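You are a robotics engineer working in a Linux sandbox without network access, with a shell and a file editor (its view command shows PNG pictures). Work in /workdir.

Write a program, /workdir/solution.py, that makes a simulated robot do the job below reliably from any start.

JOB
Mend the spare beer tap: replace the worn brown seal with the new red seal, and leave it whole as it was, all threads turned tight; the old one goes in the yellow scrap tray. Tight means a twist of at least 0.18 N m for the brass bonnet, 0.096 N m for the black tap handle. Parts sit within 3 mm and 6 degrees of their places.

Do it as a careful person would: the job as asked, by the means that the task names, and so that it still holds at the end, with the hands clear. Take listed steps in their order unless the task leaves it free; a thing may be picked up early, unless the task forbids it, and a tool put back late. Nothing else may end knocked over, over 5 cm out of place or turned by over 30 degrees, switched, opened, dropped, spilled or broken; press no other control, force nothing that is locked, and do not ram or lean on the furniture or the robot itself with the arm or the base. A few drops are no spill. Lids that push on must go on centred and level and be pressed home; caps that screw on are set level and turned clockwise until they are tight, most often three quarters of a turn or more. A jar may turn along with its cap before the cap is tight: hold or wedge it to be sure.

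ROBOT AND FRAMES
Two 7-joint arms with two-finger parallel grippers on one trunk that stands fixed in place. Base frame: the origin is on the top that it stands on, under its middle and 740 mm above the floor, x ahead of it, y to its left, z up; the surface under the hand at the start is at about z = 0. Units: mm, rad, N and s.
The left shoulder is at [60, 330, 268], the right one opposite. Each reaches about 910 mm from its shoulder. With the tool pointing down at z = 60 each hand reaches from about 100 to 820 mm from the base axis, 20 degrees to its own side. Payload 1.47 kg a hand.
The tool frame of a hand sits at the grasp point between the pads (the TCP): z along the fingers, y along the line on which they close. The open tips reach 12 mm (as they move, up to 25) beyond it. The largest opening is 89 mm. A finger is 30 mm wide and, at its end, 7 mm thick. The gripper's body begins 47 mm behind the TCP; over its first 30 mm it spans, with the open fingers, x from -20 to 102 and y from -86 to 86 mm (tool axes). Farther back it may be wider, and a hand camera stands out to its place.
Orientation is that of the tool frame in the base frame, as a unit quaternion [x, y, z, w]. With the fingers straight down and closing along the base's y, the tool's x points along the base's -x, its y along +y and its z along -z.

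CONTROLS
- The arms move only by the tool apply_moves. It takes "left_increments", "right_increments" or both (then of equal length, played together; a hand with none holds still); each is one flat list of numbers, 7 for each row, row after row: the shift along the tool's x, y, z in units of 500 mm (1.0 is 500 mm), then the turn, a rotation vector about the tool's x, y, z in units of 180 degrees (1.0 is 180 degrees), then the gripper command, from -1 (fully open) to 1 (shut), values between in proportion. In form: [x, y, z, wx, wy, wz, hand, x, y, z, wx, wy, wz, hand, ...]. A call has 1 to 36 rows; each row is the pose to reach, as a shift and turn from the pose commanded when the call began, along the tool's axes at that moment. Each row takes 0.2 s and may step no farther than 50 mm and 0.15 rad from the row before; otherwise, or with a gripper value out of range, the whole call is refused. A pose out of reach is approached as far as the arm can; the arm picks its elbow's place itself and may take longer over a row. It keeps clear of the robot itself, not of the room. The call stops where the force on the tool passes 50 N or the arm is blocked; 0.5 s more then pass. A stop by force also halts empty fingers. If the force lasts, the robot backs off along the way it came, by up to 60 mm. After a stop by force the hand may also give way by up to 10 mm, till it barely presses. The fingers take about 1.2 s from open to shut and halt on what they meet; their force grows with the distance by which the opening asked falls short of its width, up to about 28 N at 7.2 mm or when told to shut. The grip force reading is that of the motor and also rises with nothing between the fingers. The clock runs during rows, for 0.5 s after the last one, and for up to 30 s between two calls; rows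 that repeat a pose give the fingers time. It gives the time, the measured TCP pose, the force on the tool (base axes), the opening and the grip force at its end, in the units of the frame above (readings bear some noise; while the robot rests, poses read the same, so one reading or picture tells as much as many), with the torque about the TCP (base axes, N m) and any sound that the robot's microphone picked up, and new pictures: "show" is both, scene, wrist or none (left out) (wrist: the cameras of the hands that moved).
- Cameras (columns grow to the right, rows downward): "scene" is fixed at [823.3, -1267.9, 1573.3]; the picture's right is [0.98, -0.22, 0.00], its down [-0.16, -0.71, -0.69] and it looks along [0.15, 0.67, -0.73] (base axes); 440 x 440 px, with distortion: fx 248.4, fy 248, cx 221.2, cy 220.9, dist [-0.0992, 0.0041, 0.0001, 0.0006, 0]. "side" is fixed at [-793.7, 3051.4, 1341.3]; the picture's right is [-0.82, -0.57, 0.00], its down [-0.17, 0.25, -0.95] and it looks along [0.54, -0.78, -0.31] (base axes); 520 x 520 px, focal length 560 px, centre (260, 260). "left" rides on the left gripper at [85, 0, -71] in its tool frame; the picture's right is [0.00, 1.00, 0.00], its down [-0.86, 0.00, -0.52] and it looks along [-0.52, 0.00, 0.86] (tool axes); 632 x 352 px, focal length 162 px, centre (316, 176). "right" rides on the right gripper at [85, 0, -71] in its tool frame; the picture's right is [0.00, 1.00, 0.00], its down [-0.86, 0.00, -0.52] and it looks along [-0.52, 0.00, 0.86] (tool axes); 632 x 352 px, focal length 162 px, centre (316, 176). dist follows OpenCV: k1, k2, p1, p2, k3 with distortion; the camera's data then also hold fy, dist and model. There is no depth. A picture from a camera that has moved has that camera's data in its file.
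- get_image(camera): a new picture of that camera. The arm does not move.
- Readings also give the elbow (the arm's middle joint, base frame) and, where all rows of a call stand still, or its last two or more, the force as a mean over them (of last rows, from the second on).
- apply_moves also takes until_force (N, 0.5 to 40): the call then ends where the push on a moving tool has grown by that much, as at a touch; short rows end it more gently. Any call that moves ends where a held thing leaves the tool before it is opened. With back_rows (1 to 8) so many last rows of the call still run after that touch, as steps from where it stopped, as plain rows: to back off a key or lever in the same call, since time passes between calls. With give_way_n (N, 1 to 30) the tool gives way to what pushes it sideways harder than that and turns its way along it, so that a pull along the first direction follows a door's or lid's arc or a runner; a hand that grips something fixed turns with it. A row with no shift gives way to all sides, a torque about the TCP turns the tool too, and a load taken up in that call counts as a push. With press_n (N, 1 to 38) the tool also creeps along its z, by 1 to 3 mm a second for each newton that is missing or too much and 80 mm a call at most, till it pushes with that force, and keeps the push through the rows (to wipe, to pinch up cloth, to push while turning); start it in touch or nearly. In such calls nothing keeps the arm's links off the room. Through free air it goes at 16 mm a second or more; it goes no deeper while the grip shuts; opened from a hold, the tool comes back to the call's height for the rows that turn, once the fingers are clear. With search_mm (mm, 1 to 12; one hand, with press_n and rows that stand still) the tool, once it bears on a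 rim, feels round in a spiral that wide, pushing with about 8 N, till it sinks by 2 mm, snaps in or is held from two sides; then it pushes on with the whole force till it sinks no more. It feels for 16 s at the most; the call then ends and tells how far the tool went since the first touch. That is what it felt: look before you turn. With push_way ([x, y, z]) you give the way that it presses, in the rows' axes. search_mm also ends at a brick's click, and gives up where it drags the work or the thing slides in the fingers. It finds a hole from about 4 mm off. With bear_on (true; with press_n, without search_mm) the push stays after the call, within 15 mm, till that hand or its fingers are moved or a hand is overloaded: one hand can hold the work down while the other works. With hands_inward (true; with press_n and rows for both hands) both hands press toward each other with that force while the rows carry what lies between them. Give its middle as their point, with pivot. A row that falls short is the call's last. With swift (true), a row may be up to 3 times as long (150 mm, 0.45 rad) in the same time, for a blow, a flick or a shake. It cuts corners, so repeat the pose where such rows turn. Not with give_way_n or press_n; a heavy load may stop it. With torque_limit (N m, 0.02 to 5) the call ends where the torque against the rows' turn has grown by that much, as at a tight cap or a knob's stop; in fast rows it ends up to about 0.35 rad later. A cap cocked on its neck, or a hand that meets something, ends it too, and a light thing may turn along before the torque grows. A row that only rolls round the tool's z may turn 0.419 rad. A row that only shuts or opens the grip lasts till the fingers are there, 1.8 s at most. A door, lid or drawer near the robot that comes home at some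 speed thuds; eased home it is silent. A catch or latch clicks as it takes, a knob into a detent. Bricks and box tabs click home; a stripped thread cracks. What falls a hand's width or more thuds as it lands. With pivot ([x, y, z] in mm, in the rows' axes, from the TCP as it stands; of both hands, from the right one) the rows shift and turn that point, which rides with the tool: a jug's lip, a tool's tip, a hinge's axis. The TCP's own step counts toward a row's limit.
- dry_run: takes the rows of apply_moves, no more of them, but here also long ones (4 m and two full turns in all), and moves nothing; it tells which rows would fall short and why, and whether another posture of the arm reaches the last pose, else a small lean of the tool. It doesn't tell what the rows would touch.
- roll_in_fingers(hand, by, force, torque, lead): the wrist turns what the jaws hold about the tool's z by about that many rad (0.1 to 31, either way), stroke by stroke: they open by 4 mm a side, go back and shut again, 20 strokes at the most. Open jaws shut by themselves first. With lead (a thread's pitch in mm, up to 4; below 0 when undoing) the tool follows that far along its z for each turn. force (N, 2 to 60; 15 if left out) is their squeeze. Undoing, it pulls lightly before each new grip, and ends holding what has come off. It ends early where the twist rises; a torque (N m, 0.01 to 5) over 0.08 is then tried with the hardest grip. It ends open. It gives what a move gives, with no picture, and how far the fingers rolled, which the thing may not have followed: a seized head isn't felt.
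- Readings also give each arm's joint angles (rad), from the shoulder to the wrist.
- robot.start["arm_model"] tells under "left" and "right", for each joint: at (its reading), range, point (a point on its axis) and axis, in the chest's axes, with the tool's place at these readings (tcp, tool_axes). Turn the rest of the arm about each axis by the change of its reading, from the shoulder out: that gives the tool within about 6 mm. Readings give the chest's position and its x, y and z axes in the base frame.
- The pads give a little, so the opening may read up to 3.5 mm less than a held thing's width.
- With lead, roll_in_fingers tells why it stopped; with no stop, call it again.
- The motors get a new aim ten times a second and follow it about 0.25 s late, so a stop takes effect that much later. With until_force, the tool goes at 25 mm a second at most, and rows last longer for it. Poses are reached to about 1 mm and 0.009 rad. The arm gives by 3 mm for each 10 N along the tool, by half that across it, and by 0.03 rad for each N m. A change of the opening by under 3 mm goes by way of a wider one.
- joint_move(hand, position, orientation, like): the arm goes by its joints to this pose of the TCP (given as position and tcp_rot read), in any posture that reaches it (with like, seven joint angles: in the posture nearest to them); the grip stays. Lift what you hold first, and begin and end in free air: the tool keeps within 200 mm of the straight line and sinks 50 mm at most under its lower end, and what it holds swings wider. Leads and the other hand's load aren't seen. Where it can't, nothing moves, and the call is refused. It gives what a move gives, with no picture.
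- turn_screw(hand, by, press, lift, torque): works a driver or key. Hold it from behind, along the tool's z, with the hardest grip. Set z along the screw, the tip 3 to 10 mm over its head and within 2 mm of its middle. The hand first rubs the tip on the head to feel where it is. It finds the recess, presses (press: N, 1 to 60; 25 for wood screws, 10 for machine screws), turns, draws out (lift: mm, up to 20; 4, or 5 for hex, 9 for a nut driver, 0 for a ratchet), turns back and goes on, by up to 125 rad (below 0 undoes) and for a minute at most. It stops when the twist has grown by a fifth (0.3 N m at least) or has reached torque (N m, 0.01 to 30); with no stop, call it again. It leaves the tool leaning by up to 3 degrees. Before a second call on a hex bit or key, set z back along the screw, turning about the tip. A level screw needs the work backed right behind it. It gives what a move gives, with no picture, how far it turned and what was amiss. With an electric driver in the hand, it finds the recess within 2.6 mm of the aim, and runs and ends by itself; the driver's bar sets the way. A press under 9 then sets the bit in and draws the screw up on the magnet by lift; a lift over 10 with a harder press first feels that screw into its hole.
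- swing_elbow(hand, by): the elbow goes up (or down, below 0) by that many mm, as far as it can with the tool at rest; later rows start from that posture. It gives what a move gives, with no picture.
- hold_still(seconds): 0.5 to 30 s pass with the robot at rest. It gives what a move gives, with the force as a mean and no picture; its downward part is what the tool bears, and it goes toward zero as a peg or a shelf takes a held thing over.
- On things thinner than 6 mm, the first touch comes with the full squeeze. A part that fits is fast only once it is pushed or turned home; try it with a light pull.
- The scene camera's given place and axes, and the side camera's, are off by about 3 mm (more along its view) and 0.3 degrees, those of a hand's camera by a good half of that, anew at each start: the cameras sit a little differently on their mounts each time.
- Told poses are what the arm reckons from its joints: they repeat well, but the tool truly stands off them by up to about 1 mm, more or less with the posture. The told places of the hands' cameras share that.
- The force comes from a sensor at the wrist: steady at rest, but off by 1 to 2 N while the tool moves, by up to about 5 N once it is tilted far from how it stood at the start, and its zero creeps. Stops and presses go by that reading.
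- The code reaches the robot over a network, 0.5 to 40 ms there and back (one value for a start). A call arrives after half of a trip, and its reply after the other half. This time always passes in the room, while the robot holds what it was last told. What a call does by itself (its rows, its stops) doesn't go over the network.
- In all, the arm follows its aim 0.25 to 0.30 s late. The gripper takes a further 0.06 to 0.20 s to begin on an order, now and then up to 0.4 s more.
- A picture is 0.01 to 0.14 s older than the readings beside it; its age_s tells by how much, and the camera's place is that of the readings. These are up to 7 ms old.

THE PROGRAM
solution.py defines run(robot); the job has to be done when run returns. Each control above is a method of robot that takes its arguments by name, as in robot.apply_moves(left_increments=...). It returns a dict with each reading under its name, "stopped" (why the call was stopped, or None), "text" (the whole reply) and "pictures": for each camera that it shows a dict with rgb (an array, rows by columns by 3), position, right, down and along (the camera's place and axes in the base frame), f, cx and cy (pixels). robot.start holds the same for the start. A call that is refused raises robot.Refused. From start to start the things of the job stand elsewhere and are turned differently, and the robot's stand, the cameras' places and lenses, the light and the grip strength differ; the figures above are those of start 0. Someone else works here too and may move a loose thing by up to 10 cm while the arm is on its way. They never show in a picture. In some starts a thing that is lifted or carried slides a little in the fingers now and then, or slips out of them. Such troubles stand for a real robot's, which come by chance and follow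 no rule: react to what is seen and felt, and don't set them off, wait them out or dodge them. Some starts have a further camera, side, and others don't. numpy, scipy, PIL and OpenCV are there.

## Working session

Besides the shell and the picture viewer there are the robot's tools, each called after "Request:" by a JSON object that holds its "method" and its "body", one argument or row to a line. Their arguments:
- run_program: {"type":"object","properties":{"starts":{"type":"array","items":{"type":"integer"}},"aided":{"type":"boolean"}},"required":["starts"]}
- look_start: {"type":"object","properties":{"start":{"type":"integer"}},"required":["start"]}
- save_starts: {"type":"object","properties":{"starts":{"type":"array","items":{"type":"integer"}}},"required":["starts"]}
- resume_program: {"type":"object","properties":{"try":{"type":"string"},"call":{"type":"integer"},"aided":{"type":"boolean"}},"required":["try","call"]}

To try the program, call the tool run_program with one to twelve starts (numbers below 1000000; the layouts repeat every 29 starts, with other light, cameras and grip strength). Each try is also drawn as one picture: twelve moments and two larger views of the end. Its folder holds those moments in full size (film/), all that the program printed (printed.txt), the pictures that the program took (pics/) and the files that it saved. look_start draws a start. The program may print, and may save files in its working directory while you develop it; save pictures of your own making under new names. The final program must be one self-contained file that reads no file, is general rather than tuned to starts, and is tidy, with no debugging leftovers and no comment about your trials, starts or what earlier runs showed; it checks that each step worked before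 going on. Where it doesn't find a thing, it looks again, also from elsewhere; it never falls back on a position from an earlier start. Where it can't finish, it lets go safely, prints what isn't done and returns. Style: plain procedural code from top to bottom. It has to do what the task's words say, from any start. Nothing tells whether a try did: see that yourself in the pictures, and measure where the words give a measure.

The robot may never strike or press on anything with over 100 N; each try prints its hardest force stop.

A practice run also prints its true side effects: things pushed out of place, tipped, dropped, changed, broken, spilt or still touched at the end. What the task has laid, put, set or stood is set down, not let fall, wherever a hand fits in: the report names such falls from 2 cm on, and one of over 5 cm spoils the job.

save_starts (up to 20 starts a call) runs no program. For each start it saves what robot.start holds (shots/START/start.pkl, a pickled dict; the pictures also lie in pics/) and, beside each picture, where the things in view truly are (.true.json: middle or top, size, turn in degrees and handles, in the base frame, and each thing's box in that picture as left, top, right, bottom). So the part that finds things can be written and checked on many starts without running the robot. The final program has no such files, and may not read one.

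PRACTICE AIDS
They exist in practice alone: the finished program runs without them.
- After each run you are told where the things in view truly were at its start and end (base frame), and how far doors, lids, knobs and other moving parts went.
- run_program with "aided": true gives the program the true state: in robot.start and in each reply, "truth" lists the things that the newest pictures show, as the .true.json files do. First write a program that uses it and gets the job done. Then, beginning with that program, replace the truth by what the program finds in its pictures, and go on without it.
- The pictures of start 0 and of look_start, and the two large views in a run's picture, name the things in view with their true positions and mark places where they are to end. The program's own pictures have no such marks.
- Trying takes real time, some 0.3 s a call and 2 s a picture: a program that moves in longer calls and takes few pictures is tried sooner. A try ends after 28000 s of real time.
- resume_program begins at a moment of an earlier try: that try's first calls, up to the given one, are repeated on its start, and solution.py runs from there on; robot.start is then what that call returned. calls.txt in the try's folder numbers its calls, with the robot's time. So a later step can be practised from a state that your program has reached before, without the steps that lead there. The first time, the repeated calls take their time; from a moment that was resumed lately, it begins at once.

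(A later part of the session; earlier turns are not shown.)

View /workdir/runs/012_start0/film.png

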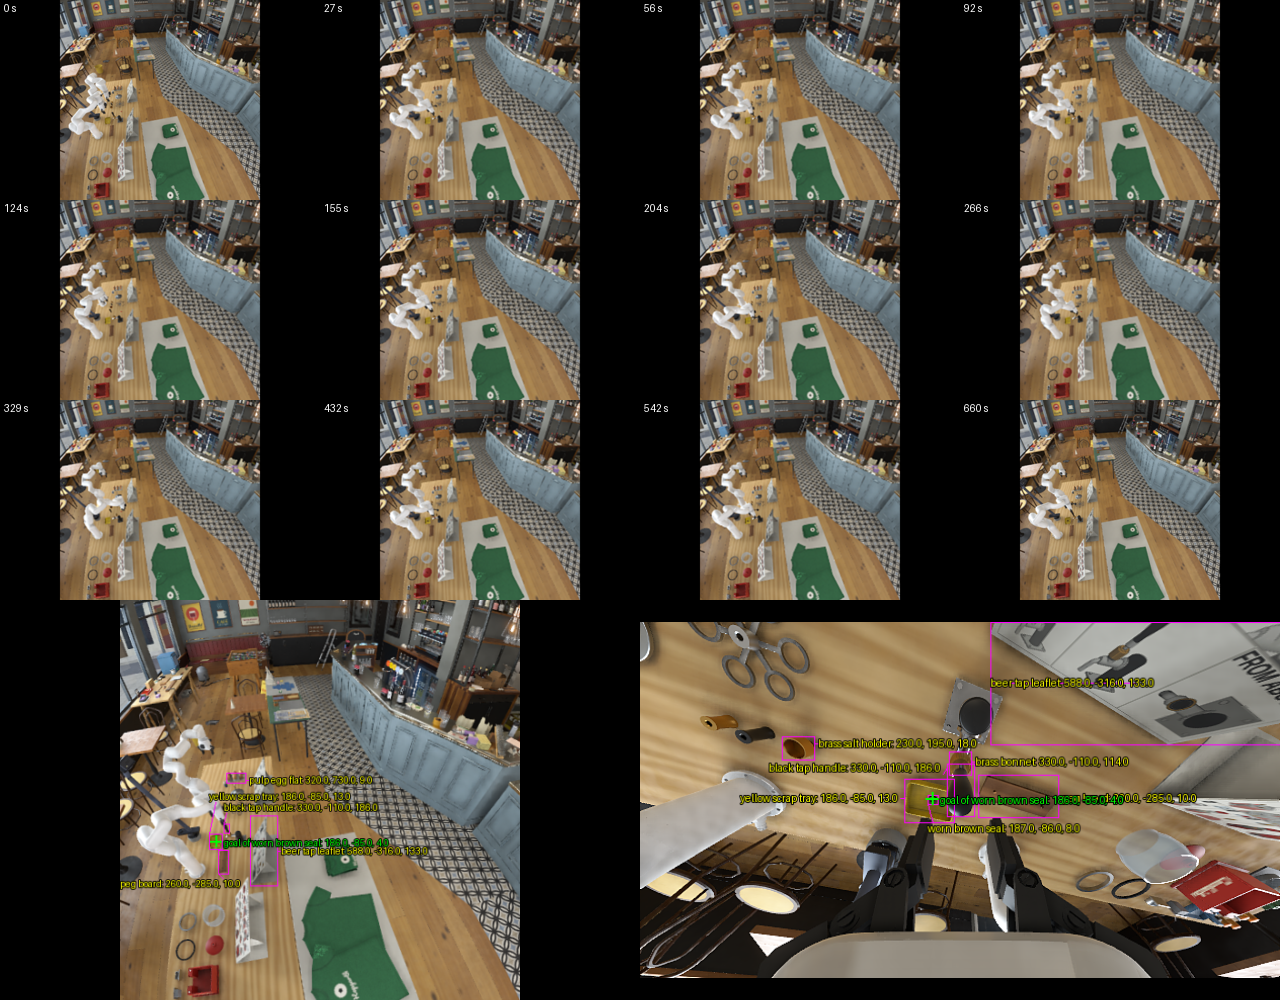

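```bash
cd /workdir; ls -la --time-style=full-iso runs/012_start0 runs/012_start1; cat runs/012_start0/printed.txt; ls runs/012_start0/pics | wc -l; cut -c1-190 runs/012_start0/trace.txt | sed -n 1,130p
```

```text
runs/012_start0:
total 20252
drwxr-xr-x  4 agent agent     4096 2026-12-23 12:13:04.317224942 +0000 .
drwxr-xr-x 13 agent agent     4096 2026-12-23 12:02:46.117202347 +0000 ..
-rw-r--r--  1 agent agent     8923 1970-01-01 00:00:00.000000000 +0000 calls.txt
drwxr-xr-x  2 agent agent     4096 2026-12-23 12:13:04.285224941 +0000 film
-rw-r--r--  1 agent agent  1299568 1970-01-01 00:00:00.000000000 +0000 film.png
drwxr-xr-x  2 agent agent     4096 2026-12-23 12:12:36.910508113 +0000 pics
-rw-r--r--  1 agent agent        0 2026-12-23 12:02:43.816507395 +0000 printed.txt
-rw-r--r--  1 agent agent    44214 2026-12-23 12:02:43.515942403 +0000 solution.py
-rw-r--r--  1 agent agent    44128 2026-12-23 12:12:37.373223957 +0000 trace.txt
-rw-r--r--  1 agent agent 19308034 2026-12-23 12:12:36.921223941 +0000 views.pkl

runs/012_start1:
total 20376
drwxr-xr-x  4 agent agent     4096 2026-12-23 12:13:11.421225201 +0000 .
drwxr-xr-x 13 agent agent     4096 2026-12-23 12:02:46.117202347 +0000 ..
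-rw-r--r--  1 agent agent     8923 1970-01-01 00:00:00.000000000 +0000 calls.txt
drwxr-xr-x  2 agent agent     4096 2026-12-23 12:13:11.385225200 +0000 film
-rw-r--r--  1 agent agent  1109339 1970-01-01 00:00:00.000000000 +0000 film.png
drwxr-xr-x  2 agent agent     4096 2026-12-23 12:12:44.361553879 +0000 pics
-rw-r--r--  1 agent agent        0 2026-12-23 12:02:46.426232519 +0000 printed.txt
-rw-r--r--  1 agent agent    44214 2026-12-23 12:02:46.124260637 +0000 solution.py
-rw-r--r--  1 agent agent    44225 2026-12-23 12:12:45.022944840 +0000 trace.txt
-rw-r--r--  1 agent agent 19626348 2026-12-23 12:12:44.373224213 +0000 views.pkl
122
1 3.5 l None:travel/stand_aside/swing_to [170.1, 650.3, 400.4] e 0.0 -108.8 F [0.2, -0.1, -0.2] Mz 0.0 op 88.7 0.1  
2 9.5 r None:look_round/travel/swing_to [330.3, -110.5, 310.0] e -0.2 87.2 F [-0.1, 0.0, 0.2] Mz 0.0 op 88.7 0.1  
3 PIC r None:find_tap/look_round/look 
4 12.0 r None:look_round/travel/swing_to [330.1, -109.7, 309.5] e -0.1 173.3 F [-0.2, -0.2, 0.0] Mz 0.0 op 88.7 0.1  
5 PIC r None:find_tap/look_round/look 
6 14.5 r None:look_round/travel/swing_to [330.3, -109.9, 309.7] e 0.1 -94.9 F [-0.1, -0.1, 0.1] Mz 0.0 op 88.7 0.0  
7 PIC r None:find_tap/look_round/look 
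8 17.0 r None:look_round/travel/swing_to [330.4, -110.1, 309.5] e 0.1 -9.2 F [0.0, 0.0, 0.1] Mz 0.0 op 88.7 0.0  
9 PIC r None:find_tap/look_round/look 
10 18.8 r handle:unscrew/lower_round/set_jaws [330.5, -110.1, 309.4] e 0.1 -9.1 F [-0.1, -0.1, 0.2] Mz 0.0 op 40.1 0.0  
11 22.1 r handle:go_over_tap/travel/swing_to [329.9, -110.1, 289.6] e -0.2 -141.0 F [-0.3, 0.1, -0.1] Mz 0.0 op 40.1 0.1  
12 23.1 r handle:unscrew/lower_round/go_over_tap [330.0, -109.8, 283.5] e -0.2 -140.8 F [-0.1, 0.1, -0.2] Mz 0.0 op 40.1 0.1  
13 PIC r handle:unscrew/lower_round/look true [330.0, -110.0, 186.0] yaw -90.0 tilt 0 in tool [ 0.2  0.3 97.5]
14 27.3 r handle:take_off/unscrew/lower_round [330.3, -109.7, 216.1] e -0.2 -140.8 F [0.1, 0.0, 0.0] Mz -0.01 op 40.1 0.0  
15 28.6 r handle:feel_axis/shut_on/set_jaws [330.1, -109.7, 216.0] e -0.2 -140.8 F [-0.6, 0.1, 0.1] Mz 0.0 op 26.9 28.1  
16 29.8 r handle:feel_axis/release/set_jaws [330.1, -109.7, 215.9] e -0.2 -140.8 F [-0.1, -0.2, -0.1] Mz 0.0 op 40.5 0.1  
17 30.6 r handle:take_off/unscrew/feel_axis [330.1, -109.7, 216.0] e -0.2 -140.8 F [-0.2, 0.0, 0.0] Mz 0.0 op 40.5 0.0  
18 31.9 r handle:take_off/unscrew/feel_axis [330.1, -110.0, 215.3] e -0.3 129.1 F [0.1, -0.1, -0.2] Mz -0.01 op 40.5 0.1  
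19 33.3 r handle:feel_axis/shut_on/set_jaws [330.2, -110.0, 216.4] e -0.3 129.1 F [-1.3, -0.9, 0.7] Mz -0.02 op 26.9 28.3  
20 34.5 r handle:feel_axis/release/set_jaws [330.2, -110.0, 215.8] e -0.3 129.1 F [0.1, -0.1, 0.1] Mz 0.0 op 40.5 0.1  
21 35.2 r handle:take_off/unscrew/feel_axis [330.2, -110.0, 215.8] e -0.3 129.1 F [0.1, -0.1, 0.0] Mz 0.0 op 40.5 0.0  
22 37.4 r handle:take_off/unscrew/feel_axis [330.1, -109.8, 215.5] e 0.1 -50.6 F [0.2, -0.1, 0.0] Mz 0.0 op 40.5 0.0  
23 38.5 r handle:feel_axis/shut_on/set_jaws [329.9, -109.9, 215.6] e 0.2 -50.9 F [-1.1, -0.9, 0.4] Mz 0.0 op 26.9 27.9  
24 39.7 r handle:feel_axis/release/set_jaws [329.9, -110.0, 215.6] e 0.2 -50.9 F [-0.1, 0.0, -0.1] Mz 0.0 op 40.5 0.0  
25 40.5 r handle:take_off/unscrew/feel_axis [329.9, -109.9, 215.6] e 0.2 -50.9 F [0.0, 0.0, -0.1] Mz 0.0 op 40.5 0.0  
26 41.8 r handle:take_off/unscrew/feel_axis [330.1, -110.0, 215.6] e 0.0 -141.0 F [0.2, -0.1, 0.0] Mz -0.01 op 40.5 0.0  
27 43.2 r handle:feel_axis/shut_on/set_jaws [330.1, -110.0, 215.6] e 0.0 -141.1 F [-0.3, 0.3, 0.2] Mz -0.01 op 26.9 28.1  
28 44.4 r handle:feel_axis/release/set_jaws [330.1, -110.0, 215.5] e 0.0 -140.8 F [0.0, 0.2, 0.3] Mz -0.01 op 40.5 0.1  
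29 45.1 r handle:take_off/unscrew/feel_axis [330.1, -110.0, 215.5] e 0.0 -140.8 F [-0.1, 0.3, 0.2] Mz 0.0 op 40.5 0.1  
30 47.1 r handle:take_off/unscrew/grip_anew [330.3, -110.2, 215.9] e -0.2 76.5 F [0.0, -0.2, 0.1] Mz -0.01 op 40.5 0.0  
31 48.2 r handle:grip_anew/shut_on/set_jaws [330.0, -110.2, 215.8] e -0.1 76.4 F [-1.7, 0.2, 0.1] Mz -0.08 op 26.9 27.7  
32 55.8 r handle:take_off/unscrew [329.7, -110.0, 217.0] e -0.1 1.8 F [-0.1, 0.0, 0.0] Mz -0.02 op 26.9 27.9  
33 57.0 r handle:take_off/unscrew/comes_away [329.7, -110.0, 217.0] e -0.1 1.7 F [2.2, 2.1, -6.6] Mz 0.02 op 26.9 28.0  
34 57.8 r handle:take_off/unscrew/comes_away [329.7, -110.0, 217.0] e -0.1 1.7 F [-0.3, 0.0, -0.6] Mz 0.02 op 26.9 27.8  
35 58.9 r handle:grip_anew/release/set_jaws [329.7, -109.9, 217.0] e -0.1 1.7 F [-0.1, 0.1, 0.0] Mz 0.0 op 40.5 0.1  
36 62.1 r handle:take_off/unscrew/grip_anew [329.9, -110.3, 217.2] e -0.2 76.5 F [0.2, 0.0, 0.1] Mz 0.0 op 40.5 0.0  
37 63.4 r handle:grip_anew/shut_on/set_jaws [329.8, -110.3, 217.3] e -0.2 76.5 F [-0.4, 0.1, 0.2] Mz -0.01 op 26.5 28.3  
38 71.0 r handle:take_off/unscrew [329.3, -110.1, 218.2] e -0.2 1.9 F [0.4, -0.5, 0.3] Mz 0.0 op 26.5 27.5  
39 72.2 r handle:take_off/unscrew/comes_away [329.2, -110.1, 218.2] e -0.2 1.8 F [2.6, 1.9, -6.1] Mz 0.02 op 26.5 28.2  
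40 72.9 r handle:take_off/unscrew/comes_away [329.3, -110.1, 218.2] e -0.2 1.8 F [0.1, -0.3, -0.6] Mz 0.02 op 26.5 28.0  
41 74.1 r handle:grip_anew/release/set_jaws [329.3, -110.1, 218.2] e -0.2 1.8 F [0.2, -0.2, 0.0] Mz 0.0 op 39.1 0.0  
42 77.3 r handle:take_off/unscrew/grip_anew [330.2, -109.7, 218.0] e -0.2 76.5 F [0.0, 0.0, -0.2] Mz 0.0 op 39.1 0.0  
43 78.4 r handle:grip_anew/shut_on/set_jaws [330.0, -109.6, 218.1] e -0.2 76.5 F [-0.7, 0.3, 0.1] Mz -0.01 op 26.5 28.3  
44 86.0 r handle:take_off/unscrew [330.0, -110.0, 219.3] e -0.1 1.6 F [0.4, -0.2, -0.1] Mz 0.0 op 26.5 27.6  
45 87.2 r handle:take_off/unscrew/comes_away [330.0, -110.1, 219.3] e -0.2 1.5 F [2.3, 1.9, -6.7] Mz 0.01 op 26.5 27.9  
46 87.9 r handle:take_off/unscrew/comes_away [330.0, -110.0, 219.3] e -0.1 1.5 F [-0.3, -0.6, -0.9] Mz 0.01 op 26.5 28.2  
47 89.1 r handle:grip_anew/release/set_jaws [330.0, -110.0, 219.3] e -0.1 1.5 F [0.1, -0.3, -0.1] Mz -0.01 op 39.1 0.1  
48 92.3 r handle:take_off/unscrew/grip_anew [330.0, -110.2, 219.5] e -0.2 76.6 F [0.1, -0.2, -0.3] Mz -0.01 op 39.1 0.1  
49 93.7 r handle:grip_anew/shut_on/set_jaws [329.7, -110.1, 219.5] e -0.2 76.6 F [-1.2, 0.2, 0.4] Mz 0.01 op 26.9 28.0  
50 101.3 r handle:take_off/unscrew [329.5, -110.3, 220.3] e -0.1 1.8 F [0.3, 0.0, -0.8] Mz 0.0 op 26.9 27.6  
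51 102.4 r handle:take_off/unscrew/comes_away [329.7, -109.5, 223.5] e -0.1 1.7 F [0.1, 0.0, -0.7] Mz 0.0 op 26.9 27.9  
52 104.0 r handle:take_off [330.0, -109.5, 237.2] e -0.1 1.7 F [0.3, -0.2, -0.9] Mz -0.01 op 26.9 27.5  
53 PIC r handle:take_off/look true [330.0, -109.0, 207.0] yaw -29.0 tilt 0 in tool [ 0.   0.6 30.2]
54 105.1 r handle:travel/swing_to/withdraw [329.5, -110.2, 290.2] e -0.1 1.7 F [0.3, 0.1, -0.8] Mz -0.01 op 26.9 27.9  
55 108.5 r handle:approach/travel/swing_to [230.1, 90.5, 290.3] e 0.1 -111.9 F [-0.1, 0.0, -1.2] Mz -0.01 op 26.9 27.9  
56 DRY handle:set_down/approach/can_descend every row is in reach
57 110.2 r handle:stand_on_table/set_down/approach [230.0, 90.5, 129.8] e 0.1 -111.9 F [0.1, -0.3, -0.7] Mz -0.01 op 26.9 27.9  
58 112.6 r handle:stand_on_table/set_down/approach [229.8, 90.1, 93.2] e -0.1 -111.9 F [0.2, -0.1, -0.8] Mz 0.0 op 26.9 28.6  
59 116.3 r handle:stand_on_table/stand_on_table/set_down [230.0, 90.1, 78.2] e 0.1 -111.9 F [0.4, 0.2, 0.0] Mz 0.01 op 26.9 28.4 TOUCH 
60 117.5 r handle:set_down/release/set_jaws [230.0, 90.1, 78.1] e 0.1 -111.9 F [0.2, -0.1, 0.0] Mz 0.0 op 40.5 0.0  
61 119.0 r handle:stand_on_table/stand_on_table/set_down [229.3, 90.2, 128.7] e 0.2 -111.9 F [-0.1, -0.1, -0.2] Mz -0.01 op 40.5 0.0  
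62 PIC r handle:stand_on_table/set_down/look true [230.0, 90.0, 48.0] yaw -143.0 tilt 0 in tool [-0.2  0.5 80.7]
63 120.8 r handle:travel/swing_to/withdraw [229.5, 89.9, 289.8] e 0.1 -111.9 F [0.4, -0.1, -0.4] Mz 0.0 op 40.5 0.0  
64 123.9 r handle:approach/travel/swing_to [229.8, 90.0, 289.7] e 0.1 127.5 F [0.5, -0.4, -0.3] Mz 0.0 op 40.5 0.0  
65 DRY handle:stand_on_table/approach/can_descend every row is in reach
66 125.3 r handle:stand_on_table/approach [229.9, 89.6, 197.2] e 0.1 127.6 F [0.3, -0.3, -0.2] Mz 0.01 op 40.5 0.1  
67 127.1 r handle:stand_on_table/approach [230.2, 90.7, 172.0] e 0.1 127.6 F [0.3, -0.2, -0.2] Mz 0.0 op 40.5 0.0  
68 PIC r handle:stand_on_table/calib/look true [230.0, 90.0, 48.0] yaw -143.0 tilt 0 in tool [  0.3   0.4 124. ]
69 129.1 r handle:stand_on_table [229.9, 89.6, 127.1] e 0.1 127.6 F [0.0, -0.1, -0.4] Mz 0.0 op 40.5 0.0  
70 PIC r handle:stand_on_table/calib/look true [230.0, 90.0, 48.0] yaw -143.0 tilt 0 in tool [-0.3 -0.5 79.1]
71 130.9 r handle:travel/swing_to/withdraw [229.9, 89.9, 289.9] e 0.1 127.6 F [0.1, -0.3, -0.3] Mz -0.01 op 40.5 0.1  
72 134.0 r handle:approach/travel/swing_to [229.7, 90.1, 290.0] e -0.1 -112.0 F [0.0, -0.2, -0.3] Mz -0.01 op 40.5 0.0  
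73 DRY handle:stand_on_table/approach/can_descend every row is in reach
74 135.3 r handle:stand_on_table/approach [230.2, 90.0, 196.6] e -0.1 -112.0 F [0.3, -0.3, -0.1] Mz -0.01 op 40.5 0.0  
75 137.1 r handle:stand_on_table/approach [230.3, 90.0, 171.4] e -0.1 -112.0 F [0.1, -0.3, -0.3] Mz 0.0 op 40.5 0.0  
76 PIC r handle:stand_on_table/calib/look true [230.0, 90.0, 48.0] yaw -143.0 tilt 0 in tool [  0.   -0.5 123.4]
77 139.1 r handle:stand_on_table [229.8, 89.8, 126.8] e -0.1 -112.0 F [0.2, -0.1, -0.3] Mz 0.0 op 40.5 0.1  
78 PIC r handle:stand_on_table/calib/look true [230.0, 90.0, 48.0] yaw -143.0 tilt 0 in tool [ 0.3 -0.  78.8]
79 140.9 r handle:travel/swing_to/withdraw [229.8, 89.7, 290.1] e -0.1 -112.0 F [0.2, -0.2, -0.6] Mz 0.0 op 40.5 0.0  
80 144.0 r handle:approach/travel/swing_to [229.6, 90.7, 289.8] e 0.1 8.1 F [0.2, 0.0, -0.4] Mz -0.01 op 40.5 0.1  
81 DRY handle:stand_on_table/approach/can_descend every row is in reach
82 145.4 r handle:stand_on_table/approach [229.6, 90.0, 196.4] e 0.1 8.1 F [0.5, -0.1, -0.5] Mz 0.0 op 40.5 0.0  
83 147.1 r handle:stand_on_table/approach [230.1, 90.0, 172.4] e 0.1 8.1 F [0.4, 0.0, -0.2] Mz 0.0 op 40.5 0.1  
84 PIC r handle:stand_on_table/calib/look true [230.0, 90.0, 48.0] yaw -143.0 tilt 0 in tool [ -0.1  -0.5 124.4]
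85 149.1 r handle:stand_on_table [230.0, 89.9, 126.9] e 0.1 8.1 F [0.3, 0.0, -0.3] Mz 0.0 op 40.5 0.1  
86 PIC r handle:stand_on_table/calib/look true [230.0, 90.0, 48.0] yaw -143.0 tilt 0 in tool [-0.2 -0.1 78.9]
87 150.9 r bonnet:unscrew/lower_round/withdraw [229.6, 89.8, 290.2] e 0.1 8.1 F [0.4, -0.2, -0.2] Mz 0.0 op 40.5 0.0  
88 151.9 r bonnet:unscrew/lower_round/set_jaws [229.7, 89.9, 290.4] e 0.1 8.1 F [0.3, 0.0, -0.3] Mz 0.0 op 46.2 0.1  
89 155.0 r bonnet:go_over_tap/travel/swing_to [330.3, -110.0, 289.8] e -0.1 -140.8 F [0.3, -0.1, -0.2] Mz 0.0 op 46.2 0.1  
90 156.7 r bonnet:unscrew/lower_round/go_over_tap [329.7, -109.8, 178.2] e -0.1 -140.8 F [0.2, 0.1, -0.1] Mz 0.0 op 46.2 0.1  
91 PIC r bonnet:unscrew/lower_round/look true [330.0, -110.0, 114.0] yaw -90.0 tilt 0 in tool [ 0.2  0.4 64.2]
92 159.9 r bonnet:take_off/unscrew/lower_round [330.1, -109.9, 131.1] e -0.1 -140.8 F [0.2, 0.2, -0.4] Mz 0.0 op 46.2 0.0  
93 161.3 r bonnet:feel_axis/shut_on/set_jaws [330.0, -109.9, 131.0] e -0.1 -140.8 F [-0.1, 0.2, -0.4] Mz -0.08 op 33.3 27.6  
94 162.5 r bonnet:feel_axis/release/set_jaws [330.0, -109.9, 131.0] e -0.1 -140.8 F [0.3, 0.1, -0.2] Mz 0.0 op 46.2 0.0  
95 163.2 r bonnet:take_off/unscrew/feel_axis [330.0, -109.9, 131.0] e -0.1 -140.8 F [0.2, 0.0, -0.3] Mz 0.0 op 46.2 0.2  
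96 164.6 r bonnet:take_off/unscrew/feel_axis [330.0, -109.8, 130.9] e -0.2 129.1 F [0.1, 0.1, -0.4] Mz 0.0 op 46.2 0.0  
97 165.9 r bonnet:feel_axis/shut_on/set_jaws [329.8, -110.0, 130.9] e -0.2 129.1 F [-1.2, -0.8, 0.7] Mz 0.06 op 33.3 27.9  
98 167.1 r bonnet:feel_axis/release/set_jaws [329.8, -110.0, 130.9] e -0.2 129.1 F [0.0, 0.0, -0.3] Mz 0.0 op 46.2 0.1  
99 167.9 r bonnet:take_off/unscrew/feel_axis [329.8, -110.0, 130.9] e -0.2 129.1 F [0.1, -0.1, -0.1] Mz 0.0 op 46.2 0.1  
100 170.0 r bonnet:take_off/unscrew/feel_axis [329.7, -109.4, 130.9] e -0.1 -50.7 F [0.3, -0.2, -0.3] Mz 0.0 op 46.2 0.1  
101 171.4 r bonnet:feel_axis/shut_on/set_jaws [329.5, -109.8, 130.8] e -0.1 -50.8 F [-0.3, -0.5, -0.1] Mz 0.1 op 33.3 27.9  
102 172.6 r bonnet:feel_axis/release/set_jaws [329.6, -109.8, 130.8] e -0.1 -50.7 F [0.1, -0.1, -0.1] Mz 0.0 op 46.2 0.0  
103 173.3 r bonnet:take_off/unscrew/feel_axis [329.6, -109.8, 130.8] e -0.1 -50.7 F [0.0, 0.1, 0.0] Mz 0.0 op 46.2 0.0  
104 174.7 r bonnet:take_off/unscrew/feel_axis [329.8, -110.1, 130.5] e -0.3 -141.1 F [0.3, 0.2, -0.3] Mz 0.0 op 46.2 0.0  
105 176.1 r bonnet:feel_axis/shut_on/set_jaws [329.8, -110.2, 130.6] e -0.3 -141.0 F [0.5, -0.6, 0.0] Mz 0.05 op 33.3 28.0  
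106 177.2 r bonnet:feel_axis/release/set_jaws [329.8, -110.2, 130.5] e -0.2 -141.0 F [0.3, -0.2, -0.3] Mz -0.01 op 46.2 0.1  
107 178.0 r bonnet:take_off/unscrew/feel_axis [329.8, -110.2, 130.5] e -0.3 -141.0 F [0.1, -0.1, -0.4] Mz -0.01 op 46.2 0.0  
108 180.1 r bonnet:take_off/unscrew/grip_anew [329.7, -110.2, 130.7] e 0.2 76.7 F [0.2, 0.1, -0.2] Mz 0.01 op 46.2 0.1  
109 181.4 r bonnet:grip_anew/shut_on/set_jaws [329.8, -110.0, 130.7] e 0.2 76.7 F [-1.3, 0.4, 0.1] Mz -0.06 op 32.6 27.5  
110 189.0 r bonnet:take_off/unscrew [330.0, -110.2, 132.1] e 0.1 1.7 F [0.2, 0.1, 0.0] Mz -0.03 op 32.6 27.8  
111 190.2 r bonnet:take_off/unscrew/comes_away [330.0, -110.2, 132.1] e 0.1 1.6 F [2.9, 2.8, -7.7] Mz 0.02 op 32.6 28.3  
112 190.9 r bonnet:take_off/unscrew/comes_away [330.0, -110.2, 132.1] e 0.1 1.6 F [0.3, -0.3, -0.7] Mz -0.03 op 32.6 27.9  
113 192.1 r bonnet:grip_anew/release/set_jaws [330.0, -110.2, 132.0] e 0.1 1.6 F [0.2, -0.1, -0.4] Mz 0.0 op 45.9 0.1  
114 195.2 r bonnet:take_off/unscrew/grip_anew [329.7, -110.0, 132.2] e -0.2 76.4 F [0.2, -0.1, -0.3] Mz 0.0 op 45.9 0.0  
115 196.6 r bonnet:grip_anew/shut_on/set_jaws [329.8, -110.1, 132.0] e -0.2 76.5 F [0.4, -0.4, -0.1] Mz 0.0 op 33.7 27.8  
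116 204.2 r bonnet:take_off/unscrew [329.8, -110.0, 133.0] e -0.2 1.7 F [0.3, 0.0, -0.1] Mz -0.03 op 33.7 27.8  
117 205.3 r bonnet:take_off/unscrew/comes_away [329.7, -110.0, 133.0] e -0.2 1.7 F [3.2, 2.7, -7.3] Mz 0.0 op 33.7 28.0  
118 206.1 r bonnet:take_off/unscrew/comes_away [329.8, -110.0, 133.0] e -0.1 1.7 F [0.2, 0.0, -0.4] Mz 0.01 op 33.7 28.4  
119 207.1 r bonnet:grip_anew/release/set_jaws [329.8, -109.9, 133.0] e -0.2 1.7 F [0.3, 0.1, -0.2] Mz -0.01 op 46.9 0.1  
120 210.2 r bonnet:take_off/unscrew/grip_anew [329.9, -110.5, 133.0] e -0.1 76.4 F [0.1, -0.1, 0.0] Mz 0.0 op 46.9 0.0  
121 212.0 r bonnet:grip_anew/shut_on/set_jaws [329.6, -110.5, 132.9] e 0.0 76.7 F [-0.3, -0.1, 0.0] Mz -0.02 op 32.6 28.2  
122 219.6 r bonnet:take_off/unscrew [329.3, -110.1, 134.3] e -0.0 1.8 F [-3.1, 0.4, 0.7] Mz -0.03 op 32.6 27.6  
123 220.7 r bonnet:take_off/unscrew/comes_away [329.3, -110.1, 134.3] e 0.0 1.8 F [0.2, 3.3, -6.9] Mz 0.01 op 32.6 27.7  
124 221.5 r bonnet:take_off/unscrew/comes_away [329.3, -110.1, 134.3] e 0.0 1.6 F [-0.6, 0.1, -0.8] Mz 0.03 op 32.6 28.0  
125 222.7 r bonnet:grip_anew/release/set_jaws [329.6, -110.1, 134.4] e 0.0 1.6 F [0.4, -0.2, -0.4] Mz -0.01 op 45.9 0.0  
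126 225.8 r bonnet:take_off/unscrew/grip_anew [329.9, -110.4, 134.8] e -0.2 76.5 F [0.3, -0.1, -0.4] Mz 0.0 op 45.9 0.1  
127 227.2 r bonnet:grip_anew/shut_on/set_jaws [329.8, -110.3, 134.9] e -0.2 76.6 F [-0.8, 0.1, 0.1] Mz -0.01 op 33.7 27.7  
128 234.7 r bonnet:take_off/unscrew [330.1, -110.1, 136.0] e -0.2 1.6 F [0.3, -0.2, -0.6] Mz -0.01 op 33.7 27.5  
129 235.9 r bonnet:take_off/unscrew/comes_away [330.0, -110.2, 138.9] e -0.2 1.6 F [0.2, -0.1, -1.3] Mz -0.01 op 33.7 27.6  
130 239.9 r bonnet:take_off [329.5, -110.2, 189.5] e -0.2 1.6 F [0.5, 0.1, -1.3] Mz -0.01 op 33.7 28.0  
```

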